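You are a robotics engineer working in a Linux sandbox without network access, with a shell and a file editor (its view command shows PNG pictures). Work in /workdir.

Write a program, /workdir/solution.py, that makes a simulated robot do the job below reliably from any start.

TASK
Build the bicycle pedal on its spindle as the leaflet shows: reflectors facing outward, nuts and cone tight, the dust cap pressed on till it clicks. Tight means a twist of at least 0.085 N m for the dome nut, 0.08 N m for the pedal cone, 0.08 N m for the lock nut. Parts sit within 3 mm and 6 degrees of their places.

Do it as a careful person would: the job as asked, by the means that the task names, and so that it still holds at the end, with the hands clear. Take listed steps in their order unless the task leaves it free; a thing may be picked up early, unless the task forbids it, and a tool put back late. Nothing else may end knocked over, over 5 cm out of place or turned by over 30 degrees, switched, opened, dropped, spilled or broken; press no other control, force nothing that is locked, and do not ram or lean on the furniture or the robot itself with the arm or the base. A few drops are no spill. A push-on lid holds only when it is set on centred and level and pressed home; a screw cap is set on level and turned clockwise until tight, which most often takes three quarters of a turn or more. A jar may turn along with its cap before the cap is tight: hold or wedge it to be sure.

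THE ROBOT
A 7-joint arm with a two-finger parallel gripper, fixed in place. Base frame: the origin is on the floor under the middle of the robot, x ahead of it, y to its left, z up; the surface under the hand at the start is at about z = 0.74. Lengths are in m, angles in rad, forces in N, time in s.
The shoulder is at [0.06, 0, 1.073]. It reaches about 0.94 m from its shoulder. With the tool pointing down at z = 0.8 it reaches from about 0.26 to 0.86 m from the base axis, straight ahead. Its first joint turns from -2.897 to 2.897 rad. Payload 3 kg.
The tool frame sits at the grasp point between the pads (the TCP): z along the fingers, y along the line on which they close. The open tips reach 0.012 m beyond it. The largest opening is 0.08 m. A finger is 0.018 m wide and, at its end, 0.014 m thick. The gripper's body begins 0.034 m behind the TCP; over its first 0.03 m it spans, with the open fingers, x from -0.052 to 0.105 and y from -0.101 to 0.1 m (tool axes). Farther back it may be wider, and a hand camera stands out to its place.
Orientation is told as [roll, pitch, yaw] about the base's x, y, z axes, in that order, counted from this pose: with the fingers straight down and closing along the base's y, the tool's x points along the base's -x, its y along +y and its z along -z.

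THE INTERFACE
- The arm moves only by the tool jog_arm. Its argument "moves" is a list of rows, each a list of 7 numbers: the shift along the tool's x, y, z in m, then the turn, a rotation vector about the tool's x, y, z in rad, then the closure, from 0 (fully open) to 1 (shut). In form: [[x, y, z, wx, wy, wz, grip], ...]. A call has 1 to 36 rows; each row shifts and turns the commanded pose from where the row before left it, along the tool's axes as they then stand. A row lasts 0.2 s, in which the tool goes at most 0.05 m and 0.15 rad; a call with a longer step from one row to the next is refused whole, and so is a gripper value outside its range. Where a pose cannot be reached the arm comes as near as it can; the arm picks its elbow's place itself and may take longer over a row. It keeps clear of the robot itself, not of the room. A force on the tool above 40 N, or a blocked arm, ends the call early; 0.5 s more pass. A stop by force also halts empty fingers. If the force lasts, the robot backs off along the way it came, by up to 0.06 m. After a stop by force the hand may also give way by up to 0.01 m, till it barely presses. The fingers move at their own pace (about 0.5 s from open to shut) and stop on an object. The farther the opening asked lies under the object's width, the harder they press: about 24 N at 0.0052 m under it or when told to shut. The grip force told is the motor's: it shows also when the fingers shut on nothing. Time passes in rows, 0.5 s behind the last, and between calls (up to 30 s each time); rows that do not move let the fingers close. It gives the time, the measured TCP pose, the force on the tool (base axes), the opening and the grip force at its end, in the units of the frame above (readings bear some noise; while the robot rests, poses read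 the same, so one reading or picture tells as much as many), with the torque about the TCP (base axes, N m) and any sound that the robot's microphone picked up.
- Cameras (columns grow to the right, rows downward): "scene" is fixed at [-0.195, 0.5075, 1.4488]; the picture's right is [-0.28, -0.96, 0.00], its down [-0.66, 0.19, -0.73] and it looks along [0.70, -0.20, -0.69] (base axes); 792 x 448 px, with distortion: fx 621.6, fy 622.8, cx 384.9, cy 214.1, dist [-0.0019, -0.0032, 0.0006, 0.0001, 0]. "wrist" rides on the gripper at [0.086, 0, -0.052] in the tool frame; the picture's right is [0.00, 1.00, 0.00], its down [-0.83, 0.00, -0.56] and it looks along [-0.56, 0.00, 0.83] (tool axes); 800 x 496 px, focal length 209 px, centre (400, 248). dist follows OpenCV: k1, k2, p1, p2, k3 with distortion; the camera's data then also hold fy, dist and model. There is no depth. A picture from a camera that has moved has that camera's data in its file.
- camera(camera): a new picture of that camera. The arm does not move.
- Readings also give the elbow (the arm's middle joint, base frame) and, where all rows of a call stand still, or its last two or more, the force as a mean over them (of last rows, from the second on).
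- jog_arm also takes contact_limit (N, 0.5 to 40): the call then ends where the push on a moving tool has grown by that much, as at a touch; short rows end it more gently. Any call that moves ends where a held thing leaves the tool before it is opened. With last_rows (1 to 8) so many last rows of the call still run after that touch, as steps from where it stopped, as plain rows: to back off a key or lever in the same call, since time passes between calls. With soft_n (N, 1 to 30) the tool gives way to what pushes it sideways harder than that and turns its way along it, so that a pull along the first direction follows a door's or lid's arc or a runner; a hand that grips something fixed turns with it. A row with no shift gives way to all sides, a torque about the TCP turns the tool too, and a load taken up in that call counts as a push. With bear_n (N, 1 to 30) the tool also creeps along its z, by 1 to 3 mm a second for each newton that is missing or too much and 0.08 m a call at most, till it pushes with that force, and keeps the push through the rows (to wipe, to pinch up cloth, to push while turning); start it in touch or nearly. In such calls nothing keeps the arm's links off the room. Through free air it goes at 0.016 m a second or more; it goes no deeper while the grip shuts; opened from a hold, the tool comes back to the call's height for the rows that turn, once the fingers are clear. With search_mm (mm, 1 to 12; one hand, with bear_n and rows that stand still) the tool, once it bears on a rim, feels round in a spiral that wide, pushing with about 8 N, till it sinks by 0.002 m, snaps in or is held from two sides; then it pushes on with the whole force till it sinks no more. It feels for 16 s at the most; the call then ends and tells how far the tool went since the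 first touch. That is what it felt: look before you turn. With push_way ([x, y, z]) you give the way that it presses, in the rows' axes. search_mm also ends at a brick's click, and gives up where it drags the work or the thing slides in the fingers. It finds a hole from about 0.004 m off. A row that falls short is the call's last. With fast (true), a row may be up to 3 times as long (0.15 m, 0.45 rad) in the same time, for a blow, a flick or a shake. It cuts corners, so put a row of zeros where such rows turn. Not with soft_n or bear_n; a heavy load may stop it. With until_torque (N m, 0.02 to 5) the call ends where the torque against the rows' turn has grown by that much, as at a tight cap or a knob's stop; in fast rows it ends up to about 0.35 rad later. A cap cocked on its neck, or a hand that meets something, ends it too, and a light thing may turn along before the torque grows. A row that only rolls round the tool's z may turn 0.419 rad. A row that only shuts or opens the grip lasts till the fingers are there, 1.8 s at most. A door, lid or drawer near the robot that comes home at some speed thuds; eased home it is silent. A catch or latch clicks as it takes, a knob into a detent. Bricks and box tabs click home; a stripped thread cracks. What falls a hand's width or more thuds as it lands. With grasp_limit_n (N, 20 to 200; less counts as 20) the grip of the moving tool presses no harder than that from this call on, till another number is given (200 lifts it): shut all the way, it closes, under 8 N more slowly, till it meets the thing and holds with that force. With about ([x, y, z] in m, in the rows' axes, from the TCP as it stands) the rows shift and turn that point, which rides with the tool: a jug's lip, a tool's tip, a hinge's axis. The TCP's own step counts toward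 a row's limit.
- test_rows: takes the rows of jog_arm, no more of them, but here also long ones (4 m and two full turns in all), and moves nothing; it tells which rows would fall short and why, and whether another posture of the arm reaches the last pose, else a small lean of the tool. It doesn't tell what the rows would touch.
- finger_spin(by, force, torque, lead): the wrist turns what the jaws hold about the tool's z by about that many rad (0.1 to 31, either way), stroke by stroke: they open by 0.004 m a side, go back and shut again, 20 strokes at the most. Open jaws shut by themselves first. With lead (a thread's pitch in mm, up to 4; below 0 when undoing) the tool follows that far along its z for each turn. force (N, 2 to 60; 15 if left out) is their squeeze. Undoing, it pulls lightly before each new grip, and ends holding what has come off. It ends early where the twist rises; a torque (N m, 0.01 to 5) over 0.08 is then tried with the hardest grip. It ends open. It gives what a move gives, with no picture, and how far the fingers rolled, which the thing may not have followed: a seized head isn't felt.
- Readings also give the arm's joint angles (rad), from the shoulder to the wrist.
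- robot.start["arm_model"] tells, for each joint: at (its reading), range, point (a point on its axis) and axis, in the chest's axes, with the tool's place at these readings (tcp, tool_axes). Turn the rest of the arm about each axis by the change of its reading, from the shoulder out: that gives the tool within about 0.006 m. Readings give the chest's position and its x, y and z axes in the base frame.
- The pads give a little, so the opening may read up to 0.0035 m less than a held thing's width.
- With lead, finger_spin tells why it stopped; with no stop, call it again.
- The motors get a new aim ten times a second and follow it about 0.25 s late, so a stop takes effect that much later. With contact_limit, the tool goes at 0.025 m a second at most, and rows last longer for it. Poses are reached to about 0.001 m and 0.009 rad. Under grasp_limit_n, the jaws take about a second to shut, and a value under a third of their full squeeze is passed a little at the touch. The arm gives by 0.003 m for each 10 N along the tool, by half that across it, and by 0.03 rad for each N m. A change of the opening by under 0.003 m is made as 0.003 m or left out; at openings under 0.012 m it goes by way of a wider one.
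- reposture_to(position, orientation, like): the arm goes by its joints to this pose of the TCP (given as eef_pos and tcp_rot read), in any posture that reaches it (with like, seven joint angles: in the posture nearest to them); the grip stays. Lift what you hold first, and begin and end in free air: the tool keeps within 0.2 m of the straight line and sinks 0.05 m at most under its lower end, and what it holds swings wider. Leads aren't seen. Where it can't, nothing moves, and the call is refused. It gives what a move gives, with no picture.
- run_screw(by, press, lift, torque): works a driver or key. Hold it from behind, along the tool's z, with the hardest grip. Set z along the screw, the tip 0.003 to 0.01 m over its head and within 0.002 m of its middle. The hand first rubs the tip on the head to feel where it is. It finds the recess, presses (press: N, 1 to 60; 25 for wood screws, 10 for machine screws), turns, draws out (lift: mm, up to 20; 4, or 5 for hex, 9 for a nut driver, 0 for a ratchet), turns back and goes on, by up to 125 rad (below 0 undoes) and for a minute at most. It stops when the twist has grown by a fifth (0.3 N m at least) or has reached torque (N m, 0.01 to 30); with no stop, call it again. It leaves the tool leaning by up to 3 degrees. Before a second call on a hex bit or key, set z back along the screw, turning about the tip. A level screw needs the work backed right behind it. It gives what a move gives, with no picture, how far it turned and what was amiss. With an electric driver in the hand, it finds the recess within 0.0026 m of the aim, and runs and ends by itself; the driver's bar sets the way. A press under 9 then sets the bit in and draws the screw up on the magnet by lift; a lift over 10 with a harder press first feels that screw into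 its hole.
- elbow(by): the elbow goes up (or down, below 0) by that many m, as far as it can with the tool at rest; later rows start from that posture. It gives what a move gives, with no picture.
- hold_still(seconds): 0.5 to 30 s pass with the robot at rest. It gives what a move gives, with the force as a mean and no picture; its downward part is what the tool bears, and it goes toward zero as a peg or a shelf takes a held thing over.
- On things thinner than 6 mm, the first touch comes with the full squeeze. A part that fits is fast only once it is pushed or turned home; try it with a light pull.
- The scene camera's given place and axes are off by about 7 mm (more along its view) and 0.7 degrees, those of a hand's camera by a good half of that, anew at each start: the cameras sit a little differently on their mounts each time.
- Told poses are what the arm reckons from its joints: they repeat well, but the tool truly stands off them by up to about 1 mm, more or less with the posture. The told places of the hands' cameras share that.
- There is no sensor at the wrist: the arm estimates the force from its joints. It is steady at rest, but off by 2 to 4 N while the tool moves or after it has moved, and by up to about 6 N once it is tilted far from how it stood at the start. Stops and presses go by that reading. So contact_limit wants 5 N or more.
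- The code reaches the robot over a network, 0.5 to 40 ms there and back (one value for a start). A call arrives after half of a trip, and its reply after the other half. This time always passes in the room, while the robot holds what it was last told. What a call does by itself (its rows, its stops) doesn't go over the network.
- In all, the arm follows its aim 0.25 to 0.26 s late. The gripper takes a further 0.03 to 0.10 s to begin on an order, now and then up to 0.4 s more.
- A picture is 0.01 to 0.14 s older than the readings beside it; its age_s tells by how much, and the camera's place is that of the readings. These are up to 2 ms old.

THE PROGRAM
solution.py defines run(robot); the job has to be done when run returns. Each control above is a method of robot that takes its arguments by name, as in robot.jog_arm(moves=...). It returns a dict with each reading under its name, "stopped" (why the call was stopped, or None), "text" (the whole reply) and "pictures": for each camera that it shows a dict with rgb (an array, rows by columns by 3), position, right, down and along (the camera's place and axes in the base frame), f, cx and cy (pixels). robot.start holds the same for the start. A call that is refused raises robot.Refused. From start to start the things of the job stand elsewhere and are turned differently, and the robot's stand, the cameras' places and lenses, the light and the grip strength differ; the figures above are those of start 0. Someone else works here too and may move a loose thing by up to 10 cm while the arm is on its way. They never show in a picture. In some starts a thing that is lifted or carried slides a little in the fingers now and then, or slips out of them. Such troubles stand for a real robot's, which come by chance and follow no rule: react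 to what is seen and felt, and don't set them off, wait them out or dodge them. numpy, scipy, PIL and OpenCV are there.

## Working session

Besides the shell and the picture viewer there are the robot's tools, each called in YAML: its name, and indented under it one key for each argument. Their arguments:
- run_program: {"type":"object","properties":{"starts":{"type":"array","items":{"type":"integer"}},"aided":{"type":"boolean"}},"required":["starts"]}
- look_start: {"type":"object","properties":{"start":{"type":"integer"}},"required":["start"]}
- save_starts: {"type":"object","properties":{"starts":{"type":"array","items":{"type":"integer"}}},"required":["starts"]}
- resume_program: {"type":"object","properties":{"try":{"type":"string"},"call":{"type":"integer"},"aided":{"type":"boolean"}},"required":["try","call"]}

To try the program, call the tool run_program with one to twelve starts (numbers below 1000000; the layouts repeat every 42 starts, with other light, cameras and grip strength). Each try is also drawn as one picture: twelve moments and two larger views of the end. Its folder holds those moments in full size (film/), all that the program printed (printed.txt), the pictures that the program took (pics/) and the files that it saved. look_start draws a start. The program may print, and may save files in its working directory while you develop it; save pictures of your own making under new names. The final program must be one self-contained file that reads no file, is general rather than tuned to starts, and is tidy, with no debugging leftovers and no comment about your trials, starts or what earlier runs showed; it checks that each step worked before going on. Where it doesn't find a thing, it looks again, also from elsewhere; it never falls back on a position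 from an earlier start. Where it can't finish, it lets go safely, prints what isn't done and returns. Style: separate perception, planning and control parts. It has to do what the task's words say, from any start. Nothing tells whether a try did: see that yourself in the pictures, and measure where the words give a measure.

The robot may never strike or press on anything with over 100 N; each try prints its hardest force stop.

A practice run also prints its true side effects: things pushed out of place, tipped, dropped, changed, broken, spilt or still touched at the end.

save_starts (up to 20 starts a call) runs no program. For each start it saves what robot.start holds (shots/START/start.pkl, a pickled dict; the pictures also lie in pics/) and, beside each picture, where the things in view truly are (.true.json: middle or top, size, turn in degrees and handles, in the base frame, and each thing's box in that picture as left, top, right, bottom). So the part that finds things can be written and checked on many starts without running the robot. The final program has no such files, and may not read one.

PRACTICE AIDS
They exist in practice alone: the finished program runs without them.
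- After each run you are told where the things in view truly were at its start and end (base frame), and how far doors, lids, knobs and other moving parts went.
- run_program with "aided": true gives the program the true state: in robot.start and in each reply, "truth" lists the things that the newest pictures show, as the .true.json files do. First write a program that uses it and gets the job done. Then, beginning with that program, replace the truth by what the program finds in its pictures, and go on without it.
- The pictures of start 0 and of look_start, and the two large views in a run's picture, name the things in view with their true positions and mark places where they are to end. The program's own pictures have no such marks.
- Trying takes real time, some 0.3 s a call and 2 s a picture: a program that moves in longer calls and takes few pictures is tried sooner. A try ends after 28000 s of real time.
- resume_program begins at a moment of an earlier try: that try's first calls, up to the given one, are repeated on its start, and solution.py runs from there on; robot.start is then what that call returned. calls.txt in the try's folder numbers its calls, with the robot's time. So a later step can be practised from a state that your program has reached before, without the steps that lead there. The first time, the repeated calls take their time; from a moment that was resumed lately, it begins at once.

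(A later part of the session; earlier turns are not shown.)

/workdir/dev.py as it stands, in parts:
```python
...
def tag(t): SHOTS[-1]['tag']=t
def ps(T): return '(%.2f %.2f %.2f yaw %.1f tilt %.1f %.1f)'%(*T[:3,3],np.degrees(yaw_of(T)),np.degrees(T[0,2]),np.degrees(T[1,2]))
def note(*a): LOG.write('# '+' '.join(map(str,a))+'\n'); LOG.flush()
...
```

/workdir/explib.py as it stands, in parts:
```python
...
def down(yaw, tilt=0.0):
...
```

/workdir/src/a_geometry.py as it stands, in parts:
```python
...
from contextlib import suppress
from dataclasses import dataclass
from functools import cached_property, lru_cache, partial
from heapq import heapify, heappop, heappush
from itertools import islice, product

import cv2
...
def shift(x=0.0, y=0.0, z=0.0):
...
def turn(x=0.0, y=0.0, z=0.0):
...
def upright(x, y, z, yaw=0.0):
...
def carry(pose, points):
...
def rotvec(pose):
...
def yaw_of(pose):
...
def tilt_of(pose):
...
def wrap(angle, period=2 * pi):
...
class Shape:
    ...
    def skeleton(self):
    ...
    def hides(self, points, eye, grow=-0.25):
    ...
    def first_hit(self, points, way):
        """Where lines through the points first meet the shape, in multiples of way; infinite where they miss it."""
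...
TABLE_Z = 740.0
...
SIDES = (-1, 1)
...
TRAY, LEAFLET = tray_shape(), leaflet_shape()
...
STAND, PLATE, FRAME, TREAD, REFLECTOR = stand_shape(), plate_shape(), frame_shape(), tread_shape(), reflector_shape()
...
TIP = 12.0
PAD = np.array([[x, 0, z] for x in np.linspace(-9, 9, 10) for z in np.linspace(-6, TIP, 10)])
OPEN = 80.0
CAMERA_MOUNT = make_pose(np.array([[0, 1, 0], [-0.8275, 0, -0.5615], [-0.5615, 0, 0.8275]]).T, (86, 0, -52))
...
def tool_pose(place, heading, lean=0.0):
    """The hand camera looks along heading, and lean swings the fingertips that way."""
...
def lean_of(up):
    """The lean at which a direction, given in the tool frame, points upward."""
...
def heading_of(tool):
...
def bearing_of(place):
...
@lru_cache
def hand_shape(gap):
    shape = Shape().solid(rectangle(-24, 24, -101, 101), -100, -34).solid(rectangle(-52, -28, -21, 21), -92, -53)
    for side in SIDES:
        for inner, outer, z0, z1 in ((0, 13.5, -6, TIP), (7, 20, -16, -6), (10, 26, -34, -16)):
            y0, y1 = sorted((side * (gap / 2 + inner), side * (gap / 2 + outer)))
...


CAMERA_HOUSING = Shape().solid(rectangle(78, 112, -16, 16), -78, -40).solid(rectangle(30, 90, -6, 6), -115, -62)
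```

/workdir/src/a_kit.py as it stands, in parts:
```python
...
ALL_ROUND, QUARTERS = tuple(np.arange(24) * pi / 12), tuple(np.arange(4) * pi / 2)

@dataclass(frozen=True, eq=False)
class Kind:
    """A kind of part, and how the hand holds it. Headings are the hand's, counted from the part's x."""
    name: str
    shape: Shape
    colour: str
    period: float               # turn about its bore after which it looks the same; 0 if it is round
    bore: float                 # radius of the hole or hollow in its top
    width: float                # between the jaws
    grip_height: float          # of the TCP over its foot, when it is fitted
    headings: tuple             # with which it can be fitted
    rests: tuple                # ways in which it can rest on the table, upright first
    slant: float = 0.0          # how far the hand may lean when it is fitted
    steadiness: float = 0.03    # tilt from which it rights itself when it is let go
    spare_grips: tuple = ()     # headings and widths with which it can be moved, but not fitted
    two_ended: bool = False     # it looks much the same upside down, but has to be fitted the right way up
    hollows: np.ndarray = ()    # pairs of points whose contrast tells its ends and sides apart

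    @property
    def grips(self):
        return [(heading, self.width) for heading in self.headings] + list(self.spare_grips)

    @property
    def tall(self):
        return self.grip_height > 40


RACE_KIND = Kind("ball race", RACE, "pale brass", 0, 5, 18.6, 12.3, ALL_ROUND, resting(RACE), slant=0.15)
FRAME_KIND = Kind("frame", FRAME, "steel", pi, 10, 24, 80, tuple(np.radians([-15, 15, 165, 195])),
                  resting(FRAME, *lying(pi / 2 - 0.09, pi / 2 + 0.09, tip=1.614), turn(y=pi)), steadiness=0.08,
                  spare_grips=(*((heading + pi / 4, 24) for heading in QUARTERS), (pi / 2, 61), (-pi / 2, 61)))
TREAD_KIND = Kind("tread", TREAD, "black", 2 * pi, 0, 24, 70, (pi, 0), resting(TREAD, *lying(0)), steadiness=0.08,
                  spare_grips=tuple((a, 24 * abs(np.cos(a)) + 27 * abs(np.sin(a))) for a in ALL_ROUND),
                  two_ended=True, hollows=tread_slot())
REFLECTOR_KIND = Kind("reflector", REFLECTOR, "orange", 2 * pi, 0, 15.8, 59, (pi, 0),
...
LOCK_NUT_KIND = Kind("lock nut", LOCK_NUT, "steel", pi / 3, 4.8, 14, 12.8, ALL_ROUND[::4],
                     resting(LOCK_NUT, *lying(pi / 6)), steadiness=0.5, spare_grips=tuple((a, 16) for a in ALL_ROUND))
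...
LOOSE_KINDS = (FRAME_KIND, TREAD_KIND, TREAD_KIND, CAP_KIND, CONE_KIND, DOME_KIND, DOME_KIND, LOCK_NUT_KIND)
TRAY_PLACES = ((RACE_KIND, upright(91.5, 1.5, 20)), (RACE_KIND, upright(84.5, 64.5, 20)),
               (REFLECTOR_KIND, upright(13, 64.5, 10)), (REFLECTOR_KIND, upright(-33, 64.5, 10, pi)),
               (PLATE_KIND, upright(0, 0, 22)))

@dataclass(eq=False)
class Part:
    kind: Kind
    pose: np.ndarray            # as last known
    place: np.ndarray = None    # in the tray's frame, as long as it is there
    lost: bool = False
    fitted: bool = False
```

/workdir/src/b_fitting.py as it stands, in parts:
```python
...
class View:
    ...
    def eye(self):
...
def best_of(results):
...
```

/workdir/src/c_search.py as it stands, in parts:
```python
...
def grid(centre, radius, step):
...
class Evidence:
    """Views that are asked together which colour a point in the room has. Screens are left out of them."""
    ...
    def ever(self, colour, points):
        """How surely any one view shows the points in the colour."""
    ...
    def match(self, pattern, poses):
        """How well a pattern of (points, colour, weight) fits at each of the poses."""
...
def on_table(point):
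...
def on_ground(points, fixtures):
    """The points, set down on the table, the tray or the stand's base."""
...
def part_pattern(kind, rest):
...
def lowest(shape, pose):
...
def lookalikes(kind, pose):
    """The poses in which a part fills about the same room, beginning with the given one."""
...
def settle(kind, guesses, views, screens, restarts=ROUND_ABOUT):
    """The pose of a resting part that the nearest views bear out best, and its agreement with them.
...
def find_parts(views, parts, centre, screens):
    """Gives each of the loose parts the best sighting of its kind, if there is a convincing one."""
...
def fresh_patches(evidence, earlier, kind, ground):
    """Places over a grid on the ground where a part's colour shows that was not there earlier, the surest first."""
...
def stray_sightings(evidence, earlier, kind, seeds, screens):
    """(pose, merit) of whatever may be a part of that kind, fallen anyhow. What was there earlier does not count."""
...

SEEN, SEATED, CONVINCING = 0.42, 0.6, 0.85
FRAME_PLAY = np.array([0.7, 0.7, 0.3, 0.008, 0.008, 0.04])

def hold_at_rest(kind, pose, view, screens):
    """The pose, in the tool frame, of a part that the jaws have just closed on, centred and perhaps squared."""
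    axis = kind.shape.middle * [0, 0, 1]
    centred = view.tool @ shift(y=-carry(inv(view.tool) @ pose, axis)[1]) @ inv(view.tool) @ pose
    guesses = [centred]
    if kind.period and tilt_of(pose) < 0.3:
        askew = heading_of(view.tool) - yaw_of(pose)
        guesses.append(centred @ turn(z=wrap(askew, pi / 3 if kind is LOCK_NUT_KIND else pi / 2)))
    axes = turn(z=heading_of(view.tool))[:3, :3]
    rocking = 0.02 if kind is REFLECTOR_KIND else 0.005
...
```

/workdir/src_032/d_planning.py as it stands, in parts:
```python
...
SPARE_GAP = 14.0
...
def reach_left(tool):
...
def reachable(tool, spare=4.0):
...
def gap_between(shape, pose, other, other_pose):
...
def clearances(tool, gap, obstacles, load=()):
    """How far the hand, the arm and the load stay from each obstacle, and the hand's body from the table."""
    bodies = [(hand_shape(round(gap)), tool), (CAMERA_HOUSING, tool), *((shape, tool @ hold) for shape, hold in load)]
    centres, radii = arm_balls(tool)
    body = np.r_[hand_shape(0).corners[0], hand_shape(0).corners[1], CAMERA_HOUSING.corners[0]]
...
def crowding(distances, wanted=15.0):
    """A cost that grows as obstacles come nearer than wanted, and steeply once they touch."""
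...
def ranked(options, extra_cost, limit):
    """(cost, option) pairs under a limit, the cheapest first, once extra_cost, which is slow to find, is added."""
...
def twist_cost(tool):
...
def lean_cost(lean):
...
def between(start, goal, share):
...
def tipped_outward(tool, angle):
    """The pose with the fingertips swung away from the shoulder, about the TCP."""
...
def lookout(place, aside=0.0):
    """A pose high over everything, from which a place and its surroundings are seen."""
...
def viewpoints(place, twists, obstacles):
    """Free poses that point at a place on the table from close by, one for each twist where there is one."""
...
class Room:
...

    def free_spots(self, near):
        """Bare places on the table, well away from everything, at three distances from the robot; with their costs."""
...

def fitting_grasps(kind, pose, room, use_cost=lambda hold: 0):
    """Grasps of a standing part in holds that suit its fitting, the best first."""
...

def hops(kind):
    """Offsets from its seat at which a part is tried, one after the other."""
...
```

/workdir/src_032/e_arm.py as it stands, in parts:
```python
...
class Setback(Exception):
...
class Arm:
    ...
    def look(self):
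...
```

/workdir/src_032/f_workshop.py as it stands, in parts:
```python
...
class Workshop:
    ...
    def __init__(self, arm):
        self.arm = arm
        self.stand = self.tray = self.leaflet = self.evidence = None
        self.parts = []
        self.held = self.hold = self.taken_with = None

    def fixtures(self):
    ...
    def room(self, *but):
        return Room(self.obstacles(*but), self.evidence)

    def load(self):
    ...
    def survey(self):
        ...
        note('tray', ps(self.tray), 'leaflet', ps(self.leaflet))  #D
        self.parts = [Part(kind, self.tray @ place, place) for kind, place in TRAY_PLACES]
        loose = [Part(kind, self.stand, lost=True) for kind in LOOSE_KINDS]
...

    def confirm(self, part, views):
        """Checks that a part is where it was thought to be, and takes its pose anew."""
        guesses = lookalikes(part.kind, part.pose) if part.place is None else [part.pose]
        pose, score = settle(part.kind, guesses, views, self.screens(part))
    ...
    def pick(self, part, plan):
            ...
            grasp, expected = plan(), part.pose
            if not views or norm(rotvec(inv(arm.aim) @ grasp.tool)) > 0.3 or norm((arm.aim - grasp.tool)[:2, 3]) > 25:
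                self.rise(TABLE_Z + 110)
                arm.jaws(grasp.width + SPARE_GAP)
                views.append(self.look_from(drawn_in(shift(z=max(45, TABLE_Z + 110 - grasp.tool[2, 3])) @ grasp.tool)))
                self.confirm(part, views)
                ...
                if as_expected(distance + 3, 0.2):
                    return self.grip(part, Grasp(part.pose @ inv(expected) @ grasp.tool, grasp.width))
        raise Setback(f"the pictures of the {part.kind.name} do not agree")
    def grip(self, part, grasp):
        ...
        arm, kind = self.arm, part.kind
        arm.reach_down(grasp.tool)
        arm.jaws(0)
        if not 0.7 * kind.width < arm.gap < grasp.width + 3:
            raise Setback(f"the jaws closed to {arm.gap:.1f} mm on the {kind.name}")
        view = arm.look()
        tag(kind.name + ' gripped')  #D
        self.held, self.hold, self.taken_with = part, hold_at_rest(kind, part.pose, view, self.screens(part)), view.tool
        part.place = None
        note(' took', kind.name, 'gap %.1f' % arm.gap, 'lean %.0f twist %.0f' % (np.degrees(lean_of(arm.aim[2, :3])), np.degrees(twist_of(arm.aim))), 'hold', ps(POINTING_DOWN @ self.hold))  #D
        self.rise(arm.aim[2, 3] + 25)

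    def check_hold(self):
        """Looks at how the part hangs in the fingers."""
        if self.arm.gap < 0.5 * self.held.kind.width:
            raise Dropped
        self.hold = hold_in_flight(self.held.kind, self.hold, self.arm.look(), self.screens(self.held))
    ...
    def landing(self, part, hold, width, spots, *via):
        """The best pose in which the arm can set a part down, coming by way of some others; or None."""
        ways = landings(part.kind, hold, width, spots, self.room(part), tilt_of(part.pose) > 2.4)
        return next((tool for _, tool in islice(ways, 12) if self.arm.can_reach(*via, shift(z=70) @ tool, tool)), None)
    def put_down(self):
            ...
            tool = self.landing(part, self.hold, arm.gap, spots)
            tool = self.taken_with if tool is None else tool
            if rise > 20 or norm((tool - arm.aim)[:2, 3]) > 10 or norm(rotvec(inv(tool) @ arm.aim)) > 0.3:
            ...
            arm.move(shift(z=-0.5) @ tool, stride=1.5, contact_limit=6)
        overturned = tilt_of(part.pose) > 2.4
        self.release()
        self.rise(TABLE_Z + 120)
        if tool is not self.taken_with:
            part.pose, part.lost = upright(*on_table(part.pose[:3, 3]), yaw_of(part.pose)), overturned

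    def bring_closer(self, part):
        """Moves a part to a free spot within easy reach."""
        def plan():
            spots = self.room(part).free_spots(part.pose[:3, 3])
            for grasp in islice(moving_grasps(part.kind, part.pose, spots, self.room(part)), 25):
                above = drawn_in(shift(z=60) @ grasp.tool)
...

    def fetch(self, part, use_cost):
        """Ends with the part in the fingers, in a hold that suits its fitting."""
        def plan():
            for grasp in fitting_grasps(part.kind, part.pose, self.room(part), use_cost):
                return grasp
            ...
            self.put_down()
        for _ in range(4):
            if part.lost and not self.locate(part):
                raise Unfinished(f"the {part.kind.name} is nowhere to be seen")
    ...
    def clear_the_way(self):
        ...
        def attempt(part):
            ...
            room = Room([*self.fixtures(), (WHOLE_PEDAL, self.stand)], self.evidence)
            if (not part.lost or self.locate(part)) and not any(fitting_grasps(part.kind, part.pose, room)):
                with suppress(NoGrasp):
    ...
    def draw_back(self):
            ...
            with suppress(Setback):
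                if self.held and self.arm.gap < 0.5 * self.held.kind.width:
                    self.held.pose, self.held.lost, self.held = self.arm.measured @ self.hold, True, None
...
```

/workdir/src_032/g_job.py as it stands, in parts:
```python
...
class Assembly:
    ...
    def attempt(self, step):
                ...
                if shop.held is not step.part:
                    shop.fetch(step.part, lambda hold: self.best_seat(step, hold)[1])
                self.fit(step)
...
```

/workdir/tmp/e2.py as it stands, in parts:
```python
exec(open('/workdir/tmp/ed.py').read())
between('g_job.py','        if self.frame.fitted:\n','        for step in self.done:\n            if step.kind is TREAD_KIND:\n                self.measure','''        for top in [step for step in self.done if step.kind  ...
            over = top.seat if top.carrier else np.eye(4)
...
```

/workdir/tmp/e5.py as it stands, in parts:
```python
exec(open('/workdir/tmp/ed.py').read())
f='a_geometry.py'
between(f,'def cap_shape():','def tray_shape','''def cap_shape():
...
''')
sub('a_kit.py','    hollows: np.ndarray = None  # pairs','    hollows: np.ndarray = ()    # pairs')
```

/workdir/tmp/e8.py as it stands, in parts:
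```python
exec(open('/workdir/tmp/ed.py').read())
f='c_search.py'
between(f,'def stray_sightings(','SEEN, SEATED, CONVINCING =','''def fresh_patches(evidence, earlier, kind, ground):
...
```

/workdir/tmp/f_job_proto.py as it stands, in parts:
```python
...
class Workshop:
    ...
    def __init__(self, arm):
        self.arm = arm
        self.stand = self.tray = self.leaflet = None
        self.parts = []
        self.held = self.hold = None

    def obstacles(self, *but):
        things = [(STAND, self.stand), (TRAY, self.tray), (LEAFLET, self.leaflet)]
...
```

```bash
cd /workdir; cat > tmp/e1.py <<'EOF'
exec(open('/workdir/tmp/ed.py').read())
K='a_kit.py' if 'class Part' in open('/workdir/src/a_kit.py').read() else 'a_geometry.py'
between(K,'@dataclass(eq=False)\nclass Part',None,'''@dataclass(eq=False)
class Part:
    kind: Kind
    pose: np.ndarray                        # as last known
    place: np.ndarray = None                # where it comes in the tray, if it does
    stowed: bool = False                    # it is at that place
    lost: bool = False
    fitted: bool = False
    use_cost: Callable = lambda hold: 0     # how ill a hold suits its fitting
''')
sub('a_geometry.py','from itertools import islice, product\n','from itertools import chain, islice, product\nfrom typing import Callable\n')
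sub('a_geometry.py','from dataclasses import dataclass\n','from dataclasses import dataclass, replace\n')
sub('a_geometry.py','''def hand_shape(gap):''','''def hand_shape(gap, tip=TIP):''')
sub('a_geometry.py','((0, 13.5, -6, TIP),','((0, 13.5, -6, tip),')
sub('a_geometry.py','''CAMERA_HOUSING = ''','''def pinch(shape, hold):
    """How wide a part is between the pads, how far aside its middle is, and how insecurely it would sit there."""
    points, way = carry(inv(hold), PAD), hold[1, :3]
    left, right = shape.first_hit(points, way), -shape.first_hit(points, -way)
    if np.isfinite(left).sum() < 4:
        return 0.0, 0.0, np.inf
    width, patches = right.max() - left.min(), (PAD[left < left.min() + 0.3], PAD[right > right.max() - 0.3])
    skew = norm(patches[0].mean(0) - patches[1].mean(0)) / max(width, 1)
    slips = skew > 0.4 or any(patch[:, 2].min() > TIP - 1 for patch in patches)
    return width, left.min() + width / 2, np.inf if slips else 6 * skew + 3 / min(map(len, patches))


CAMERA_HOUSING = ''')

# perception
sub('c_search.py','''    centred = view.tool @ shift(y=-carry(inv(view.tool) @ pose, axis)[1]) @ inv(view.tool) @ pose
    guesses = [centred]
    if kind.period and tilt_of(pose) < 0.3:
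        askew = heading_of(view.tool) - yaw_of(pose)
        guesses.append(centred @ turn(z=wrap(askew, pi / 3 if kind is LOCK_NUT_KIND else pi / 2)))
''','''    centred = view.tool @ shift(y=-pinch(kind.shape, inv(view.tool) @ pose)[1]) @ inv(view.tool) @ pose
    guesses = [centred]
    if kind.period and abs(pose[2, 2]) > 0.95:
        askew = wrap(heading_of(view.tool) - yaw_of(pose), pi / 3 if kind is LOCK_NUT_KIND else pi / 2)
        guesses.append(centred @ turn(z=askew * np.sign(pose[2, 2])))
''')
sub('c_search.py','''SEEN, SEATED, CONVINCING = 0.42, 0.6, 0.85
''','''def stowed_sighting(part, tray, views, screens):
    """The pose of a part if it is at its place in the tray, and the merit of that."""
    pose, score = settle(part.kind, [tray @ part.place], views, screens)
    return pose, score + Evidence(views, screens).match(part_pattern(part.kind, 0), pose[None])[0]


SEEN, SEATED = 0.42, 0.6                        # of agreements
LIKELY, CONVINCING, CERTAIN = 0.6, 0.85, 1.1    # of merits
''')

# planning
sub('d_planning.py','''    bodies = [(hand_shape(round(gap)), tool), (CAMERA_HOUSING, tool), *((shape, tool @ hold) for shape, hold in load)]
''','''    bodies = [(hand_shape(round(gap), TIP - 3), tool), (CAMERA_HOUSING, tool)]
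    bodies += [(shape, tool @ hold) for shape, hold in load]
''')
sub('d_planning.py','''    """How far the hand, the arm and the load stay from each obstacle, and the hand's body from the table."""''',
'''    """How far the hand's body stays from the table, and the hand, arm and load from each obstacle.

    The very fingertips are left out, as they have to come near whatever a part rests on.
    """''')
between('d_planning.py','@dataclass\nclass Grasp','    def free_spots','''@dataclass
class Grasp:
    tool: np.ndarray
    width: float
    spare: float = SPARE_GAP

    @property
    def gap(self):
        return min(self.width + self.spare, OPEN)


def fingertips(tool, gap):
    return carry(tool, [[x, side * (gap / 2 + y), TIP] for side in SIDES for x in (-9, 0, 9) for y in (-3, 5, 14)])


class Room:
    """What there is round the hand: known obstacles, evidence of where the table is bare, and grasps that failed."""

    def __init__(self, obstacles, evidence, failed=()):
        self.obstacles, self.evidence, self.failed = obstacles, evidence, failed

    def ground(self, points):
        return on_ground(points, [(shape, pose) for shape, pose in self.obstacles if shape in (STAND, TRAY)])

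    def cost(self, grasp):
        tool, below = grasp.tool, self.ground(fingertips(grasp.tool, grasp.gap))
        low = fingertips(tool, grasp.gap)[:, 2].min() < TABLE_Z + 15
        unknown = low * np.mean((1 - self.evidence.ever("table", below[None])[0]) * (below[:, 2] == TABLE_Z))
        sight = carry(tool, [*PAD[[9, 95, 99]], CAMERA_MOUNT[:3, 3]])
        hidden = sum(shape.hides(*np.split(carry(inv(pose), sight), [3]), 3).mean() for shape, pose in self.obstacles)
        tried = sum(norm((tool - other)[:3, 3]) < 8 and norm(rotvec(inv(other) @ tool)) < 0.4 for other in self.failed)
        return crowding(clearances(tool, grasp.gap, self.obstacles)) + 4 * unknown + 2 * hidden + 4 * tried

''')
between('d_planning.py','def fitting_grasps','def hops','''def fitting_options(part, pose, floor=TABLE_Z):
    """Grasps of a part that stands in this pose, in holds that suit its fitting; each with its cost."""
    kind = part.kind
    height = max(kind.grip_height, floor + TIP + 0.8 - pose[2, 3])
    for heading in kind.headings if tilt_of(pose) < 0.1 else ():
        straight = pose @ tool_pose((0, 0, height), heading)
        for slant in np.arange(0, kind.slant + 1e-6, 0.017):
            tool = tipped_outward(straight, slant)
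            if reachable(tool):
                cost = twist_cost(tool) + 5 * slant + 20 * abs(tool[2, 1]) + part.use_cost(inv(straight) @ pose)
                yield cost, Grasp(tool, kind.width)
                break


def fitting_grasps(part, room):
    """Those that there is room for, the best first."""
    floor = min(room.ground(part.pose[None, :3, 3])[0, 2], part.pose[2, 3] + 1)
    return (grasp for _, grasp in ranked(fitting_options(part, part.pose, floor), room.cost, 10))


def erecting_grasps(kind, pose):
    """Grasps near a part's top with the jaws level and across its bore, so that leaning the hand rights it."""
    height = kind.shape.skeleton[:, 2].max()
    level = max(height / 2, height - 11)
    point = carry(pose, [0, 0, level if tilt_of(pose) < 2.4 else height - level])
    floor = max(TABLE_Z, lowest(kind.shape, pose) - 10)
    for heading, width in kind.grips:
        across = pose[:3, :3] @ [-np.sin(heading), np.cos(heading), 0]
        for lean in np.radians(np.arange(-55, 51, 5)) if abs(across[2]) < 0.13 else ():
            tool_at_zero = tool_pose((0, 0, 0), np.arctan2(-across[0], across[1]), lean)
            pad = carry(tool_at_zero, PAD)
            z = max(point[2] - pad[:, 2].mean(), floor + 0.8 - pad[:, 2].min())
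            touching = pad[abs(pad[:, 2] + z - point[2]) < 3].mean(0)
            for aside in (0, -4, 4):
                tool = shift(*(point - touching + aside * np.cross(across, [0, 0, 1]))[:2], z) @ tool_at_zero
                yield 0.05 * abs(width - kind.width) + abs(aside) / 4 + lean_cost(lean), Grasp(tool, width)


def rescuing_grasps(kind, pose, room):
    """Any grasps with level jaws that hold a part, however it rests."""
    shape = kind.shape
    extent = np.ptp(shape.skeleton, axis=0)
    half = extent * (np.arange(3) == extent.argmax()) / 2
    axis = max(pose[:2, :3].T, key=norm)
    for along, heading, lean in product((0, -0.7, 0.7) if shape.radius > 18 else (0,), ALL_ROUND, (0, 0.3, -0.3, 0.6)):
        point = carry(pose, shape.middle + along * half)
        tool = tool_pose(point, np.arctan2(axis[1], axis[0]) + heading, lean) @ shift(z=-3)
        width, aside, cost = pinch(shape, inv(tool) @ pose)
        for spare in (SPARE_GAP, 6) if 0 < width < 66 else ():
            tips = fingertips(tool @ shift(y=aside), width + spare)
            raised = shift(z=max(0, (room.ground(tips) - tips)[:, 2].max() + 0.8)) @ tool
            width, aside, cost = pinch(shape, inv(raised) @ pose)
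            grasp = Grasp(raised @ shift(y=aside), width, spare)
            if cost < 9 and gap_between(hand_shape(round(grasp.gap)), grasp.tool, shape, pose) > 1.5:
                yield 2 + cost + abs(along) + lean_cost(lean) + 1.5 * (spare < SPARE_GAP), grasp


def landing_leans(part, hold):
    """(cost, lean of the hand) that leave a held part upright, an overturned one on its side, or any as it rested."""
    level, steadiness = lean_of(hold[:3, 2]), part.kind.steadiness
    if abs(hold[1, 2]) < max(0.14, steadiness / 2):
        for short in np.unique(np.array([0, 0.5, 1]) * min(steadiness, abs(level))):
            yield 2 * short / steadiness, level - np.sign(level) * short
        if tilt_of(part.pose) > 2.4:
            yield 0, level - np.sign(level) * pi / 2
    yield 10, lean_of((part.pose @ inv(hold))[2, :3])


def prospect(part, pose):
    """The cost of going on with a part from this pose. One that lies is righted best with its top toward the robot."""
    if tilt_of(pose) > 0.6:
        return 1 + pose[:2, 2] @ pose[:2, 3] / norm(pose[:2, 3])
    standing = upright(*on_table(pose[:3, 3]), yaw_of(pose))
    return min((cost for cost, _ in fitting_options(part, standing)), default=np.inf) if part.kind.period > pi else 0


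def landings(part, hold, width, spots, room):
    """(cost, tool pose) pairs that leave a held part at one of the spots, the best first."""
    options = []
    for cost, lean in landing_leans(part, hold):
        tool = tool_pose((0, 0, 0), 0, lean)
        foot, tips = lowest(part.kind.shape, tool @ hold), carry(tool, PAD)[:, 2].min() - 0.5
        cost += lean_cost(lean) + max(foot - tips, 0)
        for (spot_cost, spot), twist in product(spots, np.arange(12) * pi / 6) if abs(lean) < 1.4 else ():
            tool = tool_pose(spot - [0, 0, min(foot, tips)], bearing_of(spot) + twist, lean)
            if reachable(tool, 15):
                inward = max(0, -np.cos(twist) * np.sin(lean))
                options.append((cost + spot_cost + twist_cost(tool) + inward, tool))
    return ranked(options, lambda tool: room.cost(Grasp(tool, width)) + prospect(part, tool @ hold), 30)


def moving_grasps(part, spots, room):
    """Grasps to bring a part that is too far away, hemmed in or not upright to one of the spots, the best first."""
    def least_cost(grasp):
        leans = landing_leans(part, inv(grasp.tool) @ part.pose)
        return min((cost + lean_cost(lean) for cost, lean in leans if abs(lean) < 1.4), default=np.inf)

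    def further_cost(grasp):
        cost = room.cost(grasp) - least_cost(grasp)
        ways = landings(part, inv(grasp.tool) @ part.pose, grasp.width, spots, room) if cost < 20 else ()
        return cost + next(iter(ways), (np.inf,))[0]

    options = chain(erecting_grasps(part.kind, part.pose), rescuing_grasps(part.kind, part.pose, room))
    options = [(cost + twist_cost(grasp.tool) + 0.2 * (reach_left(grasp.tool) < 10) + least_cost(grasp), grasp)
               for cost, grasp in options if reachable(grasp.tool)]
    return (grasp for _, grasp in ranked(options, further_cost, 35))


''')

# workshop
F='f_workshop.py'
sub(F,'''        self.stand = self.tray = self.leaflet = self.evidence = None
        self.parts = []
        self.held = self.hold = self.taken_with = None
''','''        self.stand = self.tray = self.leaflet = None
        self.evidence = self.background = None      # the survey's views: whole, and with the kit's parts left out
        self.parts, self.failed_grasps = [], []
        self.held = self.hold = self.taken_with = None
''')
sub(F,'return Room(self.obstacles(*but), self.evidence)','return Room(self.obstacles(*but), self.evidence, self.failed_grasps)')
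between(F,'        self.parts = [Part(kind, self.tray @ place, place)','    def confirm','''        self.parts = [Part(kind, self.tray @ place, place, stowed=True) for kind, place in TRAY_PLACES]
        loose = [Part(kind, self.stand, lost=True) for kind in LOOSE_KINDS]
        find_parts(near + far, loose, self.stand[:3, 3], self.obstacles())
        self.parts += loose
        self.background = Evidence(near + far, self.obstacles()[3:])

    def follow_tray(self, views):
        """Follows the tray if it has been moved, with the parts that are still in it."""
        self.tray = follow_tray(self.tray, views)
        for part in self.parts:
            if part.stowed:
                pose, score = settle(part.kind, [self.tray @ part.place], views, self.screens(part))
                note(' tray', ps(self.tray), part.kind.name, part.lost, '%.2f' % score)  #D
                if score > SEEN or not part.lost:
                    part.pose, part.lost = pose if score > SEEN else self.tray @ part.place, False

    def leads(self, part, views, centre, radius):
        """Places where the colour of a lost part shows anew, and the evidence for them."""
        evidence = Evidence(views, self.obstacles()[2:])
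        return fresh_patches(evidence, self.background, part.kind, self.room().ground(grid(centre, radius, 3))), evidence

    def sighting(self, part, views, place):
        """The pose that a lost part most likely has, near a place or back in the tray, and the merit of that."""
        seeds, evidence = self.leads(part, views, place, 130)
        options = list(stray_sightings(evidence, self.background, part.kind, seeds[:8], self.obstacles()))
        if part.place is not None:
            options.append(stowed_sighting(part, self.tray, views, self.obstacles()))
        return best_of(options)

    def tours(self):
        """Ever more poses from which to look for a lost part: none, two from high up, then two rounds lower down."""
        around = carry(upright(*self.stand[:3, 3], yaw_of(self.leaflet)),
                       [[0, -170, 0], [-220, -170, 0], [-220, 40, 0], [220, 40, 0], [220, -170, 0]])
        yield []
        yield [lookout(self.stand[:3, 3], 130 * side) for side in SIDES]
        for places, twist in ((around, 0.3), (around[::-1], 2.4)):
            yield [tool for place in places for tool in viewpoints(place, [twist], self.obstacles())]

    def locate(self, part):
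        """Searches for a lost part: where it was last known, then ever farther afield. Returns whether it is found."""
        views, visited, best = [], [], (None, 0.0)
        for tour in self.tours():
            views += [self.look_from(tool) for tool in tour]
            places = list(self.leads(part, views, self.stand[:3, 3], 480)[0][:4]) if tour else [part.pose[:3, 3]]
            while places and best[1] < CERTAIN:
                place = on_table(places.pop(0))
                if any(norm(place - other) < 60 for other in visited):
                    continue
                visited.append(place)
                close = [self.look_from(tool) for tool in viewpoints(place, (0, 1.6, pi), self.obstacles())]
                views += close
                self.follow_tray(views[-3:])
                if not part.lost:
                    return True
                pose, merit = self.sighting(part, views[-3:], place)
                note(' SIGHTING', part.kind.name, place.round(), pose is not None and ps(pose), '%.2f' % merit)  #D
                middle = on_table(carry(pose, part.kind.shape.middle)) if merit > LIKELY else place
                if all(norm(middle - other) >= 60 for other in visited):
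                    places.insert(0, middle)
                else:
                    best = best_of([best, (pose, merit)])
            if best[1] > (CONVINCING if tour else CERTAIN):
                break
        else:
            find_parts(views, [part], self.stand[:3, 3], self.obstacles())
        if part.lost and best[1] > LIKELY:
            part.pose, part.lost = best[0], False
        part.stowed = part.place is not None and norm((part.pose - self.tray @ part.place)[:3, 3]) < 3
        return not part.lost

''')
sub(F,"guesses = lookalikes(part.kind, part.pose) if part.place is None else [part.pose]","guesses = [part.pose] if part.stowed else lookalikes(part.kind, part.pose)")
sub(F,'''            if not views or norm(rotvec(inv(arm.aim) @ grasp.tool)) > 0.3 or norm((arm.aim - grasp.tool)[:2, 3]) > 25:
                self.rise(TABLE_Z + 110)
                arm.jaws(grasp.width + SPARE_GAP)
''','''            if (not views or norm(rotvec(inv(arm.aim) @ grasp.tool)) > 0.3 or norm((arm.aim - grasp.tool)[:2, 3]) > 25
                    or abs(arm.gap - grasp.gap) > 3):
                self.rise(TABLE_Z + 110)
                arm.jaws(grasp.gap)
''')
sub(F,"Grasp(part.pose @ inv(expected) @ grasp.tool, grasp.width))","replace(grasp, tool=part.pose @ inv(expected) @ grasp.tool))")
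between(F,"        arm.reach_down(grasp.tool)\n","        view = arm.look()\n        tag(",'''        self.failed_grasps.append(grasp.tool)
        arm.reach_down(grasp.tool)
        arm.jaws(0)
        if not max(0.7 * min(kind.width, grasp.width) - 1, 1) < arm.gap < grasp.width + 3:
            raise Setback(f"the jaws closed to {arm.gap:.1f} mm on the {kind.name}")
        self.failed_grasps.pop()
''')
sub(F,'''        self.held, self.hold, self.taken_with = part, hold_at_rest(kind, part.pose, view, self.screens(part)), view.tool
        part.place = None
''','''        self.hold = hold_at_rest(kind, part.pose, view, self.screens(part))
        self.held, self.taken_with, part.stowed = part, Grasp(view.tool, arm.gap), False
''')
sub(F,'''    def check_hold(self):
        """Looks at how the part hangs in the fingers."""
        if self.arm.gap < 0.5 * self.held.kind.width:
''','''    def has_dropped(self):
        return self.held and self.arm.gap < 0.4 * self.taken_with.width

    def check_hold(self):
        """Looks at how the part hangs in the fingers."""
        if self.has_dropped():
''')
sub(F,"if self.held and self.arm.gap < 0.5 * self.held.kind.width:","if self.has_dropped():")
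sub(F,"ways = landings(part.kind, hold, width, spots, self.room(part), tilt_of(part.pose) > 2.4)","ways = landings(part, hold, width, spots, self.room(part))")
sub(F,"tool = self.taken_with if tool is None else tool","tool = self.taken_with.tool if tool is None else tool")
sub(F,'''        overturned = tilt_of(part.pose) > 2.4
        self.release()
        self.rise(TABLE_Z + 120)
        if tool is not self.taken_with:
            part.pose, part.lost = upright(*on_table(part.pose[:3, 3]), yaw_of(part.pose)), overturned
''','''        self.release()
        self.rise(TABLE_Z + 120)
        note(' put down', part.kind.name, ps(part.pose), 'lean %.0f' % np.degrees(lean_of(arm.aim[2, :3])))  #D
        if tool is not self.taken_with.tool and tilt_of(part.pose) < part.kind.steadiness + 0.1:
            part.pose = upright(*on_table(part.pose[:3, 3]), yaw_of(part.pose))
        else:
            part.lost = abs(part.pose[2, 2]) > 0.05
''')
sub(F,"moving_grasps(part.kind, part.pose, spots, self.room(part))","moving_grasps(part, spots, self.room(part))")
sub(F,"    def fetch(self, part, use_cost):","    def fetch(self, part):")
sub(F,"fitting_grasps(part.kind, part.pose, self.room(part), use_cost)","fitting_grasps(part, self.room(part))")
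sub(F,'''        for _ in range(4):
            if part.lost and not''','''        for _ in range(7):
            if part.lost and not''')
sub(F,"fitting_grasps(part.kind, part.pose, room)","fitting_grasps(part, room)")
sub('g_job.py',"shop.fetch(step.part, lambda hold: self.best_seat(step, hold)[1])","step.part.use_cost = lambda hold: self.best_seat(step, hold)[1]\n                    shop.fetch(step.part)")
EOF
python3 tmp/e1.py && cat src/a_kit.py | head -5; grep -n "class Part" src/*.py; sh mk.sh; python3 -c "import solution"; cat tmp/p3.py | head -40
```

```text
def resting(shape, *turns):
    """The poses of a shape that is turned in each of these ways and set on the ground."""
    poses = []
src/a_kit.py:83:class Part:
exec(open('tmp/lib.py').read())
NAME={'pedal frame':FRAME_KIND,'rubber tread':TREAD_KIND,'dome nut':DOME_KIND,'pedal cone':CONE_KIND,'lock nut':LOCK_NUT_KIND,'dust cap':CAP_KIND}
W=pickle.load(open('tmp/worlds42.pkl','rb'))
def world(s):
    st,lf,tray,poses=W[s]
    P=[Part(k,tray@p) for k,p in TRAY_PLACES]+[Part(NAME[n],p) for n,p in poses]
    for i in (6,8):
        if norm(P[i].pose[:2,3])>norm(P[i+1].pose[:2,3]): P[i],P[i+1]=P[i+1],P[i]
    return st,lf,tray,[P[i] for i in (0,5,6,7,2,3,4,8,9,1,10,11,12)]
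class Bare:
    def ever(s,c,p): return np.ones(p.shape[:2])
BUILT=[(RACE,shift(z=36)),(FRAME,shift(z=38.5)),(TREAD,shift(28,0,41.6)),(TREAD,upright(-28,0,41.6,pi)),None,None,(PLATE,shift(z=109.5))]
def obst(s,i):
    st,lf,tray,order=world(s); b=[(sh,st@p) for sh,p in filter(None,BUILT[:i])]
    return [(STAND,st),(LEAFLET,lf),(TRAY,tray)]+[(q.kind.shape,q.pose) for q in order[i+1:]]+b,['table','stand','leaflet','tray']+[q.kind.name for q in order[i+1:]]+['built']*9
if __name__=='__main__':
  N=0
  for s in W:
    st,lf,tray,order=world(s)
    for i,p in enumerate(order):
        if i in (0,4,5,6,9): 
            obs,names=obst(s,i)
            if not grasp_for_fitting(p.kind,p.pose,Room(obs,Bare()),lambda h:0): print(s,'TRAY PART',p.kind.name)
            continue
        if grasp_for_fitting(p.kind,p.pose,Room([(STAND,st),(LEAFLET,lf),(TRAY,tray),(WHOLE_PEDAL,st)],Bare()),lambda h:0):
            if grasp_for_fitting(p.kind,p.pose,Room(obst(s,i)[0],Bare()),lambda h:0): continue
        N+=1; out=[]
        others=[q for q in order if q is not p]
        for obs,names in (([(STAND,st),(LEAFLET,lf),(TRAY,tray)]+[(q.kind.shape,q.pose) for q in others],['table','stand','leaflet','tray']+[q.kind.name for q in others]),obst(s,i)):
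            R=[]
            for c,g in sorted(leaning_grasps(p.kind,p.pose),key=lambda a:a[0]):
                cl=clearances(g.tool,g.width+SPARE_GAP,obs); R.append((cl.min(),names[cl.argmin()],np.degrees(lean_of(g.tool[2,:3])).round(),np.degrees(twist_of(g.tool)).round(),round(reach_left(g.tool)),round(g.width)))
                if R[-1][0]>6: break
            R.sort(key=lambda r:-r[0]); out.append(R[0] if R else (-99,))
            if out[-1][0]>6: break
        if max(o[0] for o in out)<6: print(s,p.kind.name,'r%.0f'%norm(p.pose[:2,3]-SHOULDER[:2]),'spindle at',carry(inv(upright(*p.pose[:3,3],bearing_of(p.pose[:3,3]))),st[:3,3])[:2].round(),[('%.1f'%r[0],*map(str,r[1:])) for r in out])
  print(N,'moves')
```

```bash
cd /workdir; cat > tmp/g1.py <<'EOF'
exec(open('/workdir/tmp/d4.py').read().split("if __name__")[0])
@lru_cache(1)
def plain(run): return Evidence(setting(run)[3])
def plan(n):
    run,k,a,b,t=DR[n]; vs,stand,tray,leaf,still,earlier=scene(n); pose=pickle.load(open('/workdir/tmp/dp%d.pkl'%n,'rb'))
    if pose is None: return print(n,k.name,'not found')
    room=Room([(STAND,stand),(TRAY,tray),(LEAFLET,leaf)]+still,plain(run)); part=Part(k,pose); s='%2d %-9s z%2d t%3d r%d:'%(n,k.name,lowest(k.shape,pose)-740,np.degrees(tilt_of(pose)),norm(pose[:2,3])); t0=time.time()
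    for i in range(5):
        g=next(fitting_grasps(part,room),None)
        if g: s+=' FIT'; break
        spots=room.free_spots(part.pose[:3,3]); g=next(moving_grasps(part,spots,room),None)
        if not g: s+=' NO GRASP'; break
        hold=inv(g.tool)@part.pose; c,tool=next(iter(landings(part,hold,g.width,spots,room)))
        p=tool@hold; s+=' [w%.0f/%d lean %.0f room %.1f -> lean %.0f t%.0f c%.1f]'%(g.width,g.spare,np.degrees(lean_of(g.tool[2,:3])),room.cost(g),np.degrees(lean_of(tool[2,:3])),np.degrees(tilt_of(p)),c)
        if tilt_of(p)<k.steadiness+.1: p=upright(*on_table(p[:3,3]),yaw_of(p))
        else:
            r=min(k.rests,key=lambda r:-r[2,:3]@p[2,:3]); ax=np.cross(p[2,:3],r[2,:3]); q=p@turn(*(-ax*np.arcsin(min(1,norm(ax)))/max(norm(ax),1e-9)))
            if (q[2,:3]@r[2,:3]<.99): q=p
            if abs(p[2,2])<.4 and k.period==0: q=p@np.eye(4); z=np.r_[p[:2,2]/norm(p[:2,2]),0]; q[:3,:3]=np.c_[[0,0,-1],np.cross(z,[0,0,-1]),z]
            p=shift(z=740-lowest(k.shape,q))@q
        part.pose=p
    print(s,'%.0fs'%(time.time()-t0),flush=True)
for n in eval(sys.argv[1]): plan(n)
EOF
(python3 tmp/g1.py 'range(30)' > tmp/o1.txt 2>&1 &  python3 tmp/g1.py 'range(30,60)' > tmp/o2.txt 2>&1; wait); cat tmp/o1.txt tmp/o2.txt | cut -c1-200
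```

```text
 0 reflector z 0 t 90 r793: [w32/14 lean 0 room 0.6 -> lean 0 t90 c10.0] [w16/14 lean -50 room 0.1 -> lean 40 t0 c1.8] FIT 3s
 1 lock nut  z 0 t  0 r618: [w16/14 lean 0 room 0.2 -> lean 0 t0 c0.0] FIT 1s
 2 reflector z10 t 90 r790: [w59/6 lean -17 room 2.2 -> lean -17 t90 c10.9] [w16/14 lean 20 room 0.0 -> lean -70 t0 c4.2] FIT 5s
 3 tread     z-1 t 90 r668: [w24/14 lean 20 room 0.6 -> lean -70 t0 c4.3] FIT 1s
 4 ball race z25 t  5 r758: FIT 0s
 5 ball race z 9 t 22 r713: [w18/14 lean -17 room 1.2 -> lean 4 t6 c1.1] FIT 3s
 6 dome nut  z 0 t  0 r710: FIT 0s
 7 frame     z 0 t  0 r905: [w24/14 lean 35 room 0.0 -> lean 35 t0 c1.4] FIT 1s
8 cone not found
 9 reflector z-1 t 69 r587: [w16/14 lean 0 room 0.4 -> lean -69 t1 c4.1] FIT 1s
10 tread     z 0 t 90 r849: [w24/14 lean 0 room 0.2 -> lean 0 t90 c10.0] FIT 3s
11 dome nut  z29 t 87 r656: NO GRASP 1s
12 cone      z 0 t  0 r611: FIT 0s
13 tread     z 0 t 90 r581: [w27/14 lean 15 room 0.1 -> lean -75 t0 c4.7] FIT 2s
14 frame     z-3 t 89 r775: [w61/14 lean 10 room 0.0 -> lean 10 t89 c10.5] [w61/14 lean -45 room 0.0 -> lean 47 t0 c2.2] FIT 1s
15 reflector z 0 t104 r649: [w16/14 lean 25 room 0.5 -> lean -80 t0 c5.7] FIT 1s
16 ball race z 0 t  0 r770: FIT 0s
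17 lock nut  z29 t 47 r665: NO GRASP 1s
18 ball race z10 t  0 r649: FIT 0s
19 tread     z 0 t 90 r753: [w24/14 lean 0 room 0.0 -> lean 0 t91 c10.1] FIT 2s
20 tread     z-1 t 90 r838: [w24/14 lean 15 room 0.0 -> lean 15 t91 c10.8] FIT 1s
21 frame     z 0 t100 r768: [w61/14 lean -50 room 0.1 -> lean 51 t1 c2.5] FIT 1s
22 ball race z10 t  0 r654: NO GRASP 7s
23 reflector z 0 t 88 r664: [w59/14 lean 0 room 0.1 -> lean 0 t89 c10.0] [w16/14 lean 20 room 0.0 -> lean -70 t0 c4.2] FIT 2s
24 reflector z10 t145 r656: NO GRASP 0s
25 cone      z-1 t 91 r689: [w20/14 lean 0 room 0.0 -> lean 0 t91 c10.0] [w20/14 lean 25 room 0.5 -> lean -45 t20 c4.0] FIT 6s
26 dust cap not found
27 dome nut  z-1 t 88 r855: [w14/14 lean 15 room 2.0 -> lean -53 t20 c4.9] FIT 2s
28 dome nut  z 0 t  0 r776: FIT 0s
29 ball race z10 t  0 r716: FIT 0s
30 frame     z-1 t 92 r667: [w61/14 lean 17 room 0.4 -> lean -75 t0 c5.3] FIT 2s
31 tread     z 0 t 80 r701: [w27/14 lean 0 room 1.8 -> lean -78 t2 c6.1] FIT 1s
32 reflector z-1 t102 r632: [w16/14 lean -45 room 7.3 -> lean -45 t103 c12.2] [w16/14 lean -50 room 0.1 -> lean 40 t0 c1.8] FIT 5s
33 tread     z 0 t  0 r534: [w27/14 lean 0 room 0.0 -> lean -0 t0 c0.0] FIT 1s
34 dome nut  z 0 t 89 r648: [w14/14 lean 20 room 0.5 -> lean -50 t20 c5.1] FIT 3s
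35 dust cap  z 0 t 92 r598: [w30/14 lean -45 room 4.0 -> lean 30 t17 c3.3] FIT 10s
36 reflector z 0 t 79 r567: NO GRASP 1s
37 ball race z 9 t  3 r604: FIT 0s
38 lock nut  z 0 t 92 r644: [w8/14 lean 0 room 1.3 -> lean 0 t92 c10.0] [w16/14 lean 20 room 0.0 -> lean -41 t29 c3.8] FIT 2s
39 end plate z 7 t  0 r612: NO GRASP 1s
40 ball race z10 t  0 r681: FIT 0s
41 reflector z 0 t103 r680: [w16/14 lean -10 room 5.3 -> lean -10 t104 c10.5] [w16/14 lean 25 room 0.5 -> lean -79 t1 c5.6] FIT 4s
42 reflector z 0 t 89 r582: [w16/14 lean 0 room 0.6 -> lean 0 t89 c10.1] [w16/14 lean 20 room 0.0 -> lean -70 t0 c4.4] FIT 4s
43 ball race z 0 t  0 r659: FIT 0s
44 frame     z-1 t 94 r918: NO GRASP 0s
45 lock nut  z28 t  2 r699: NO GRASP 8s
46 tread     z-1 t 90 r824: [w27/14 lean 20 room 0.9 -> lean -70 t0 c4.2] FIT 5s
47 ball race z10 t  0 r714: FIT 0s
48 tread     z 9 t 81 r651: [w30/14 lean 10 room 0.5 -> lean 10 t81 c10.5] FIT 1s
49 end plate z 9 t 20 r661: [w31/14 lean 0 room 0.6 -> lean -20 t3 c1.3] FIT 1s
50 dome nut  z 0 t  0 r552: FIT 0s
51 dust cap  z-1 t 89 r845: [w30/14 lean -45 room 0.0 -> lean 28 t17 c3.0] FIT 2s
52 reflector z 0 t 89 r674: NO GRASP 1s
53 tread     z 0 t117 r594: [w24/14 lean 0 room 0.1 -> lean 0 t118 c10.1] [w24/14 lean 20 room 0.0 -> lean -70 t0 c4.2] FIT 2s
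54 dome nut  z28 t 85 r590: NO GRASP 2s
55 cone      z 0 t180 r700: [w20/14 lean 0 room 0.1 -> lean 0 t180 c11.0] [w20/14 lean 25 room 0.5 -> lean -45 t20 c4.0] FIT 43s
56 tread     z 0 t 97 r750: [w24/14 lean 20 room 0.1 -> lean -77 t0 c5.1] FIT 9s
57 frame     z-1 t 92 r671: [w61/14 lean 20 room 1.1 -> lean -72 t0 c4.5] FIT 2s
58 reflector z 0 t102 r607: [w58/14 lean 0 room 2.5 -> lean 0 t102 c10.1] [w16/14 lean 20 room 0.0 -> lean -70 t0 c4.2] FIT 3s
59 ball race z30 t  2 r634: NO GRASP 6s
```

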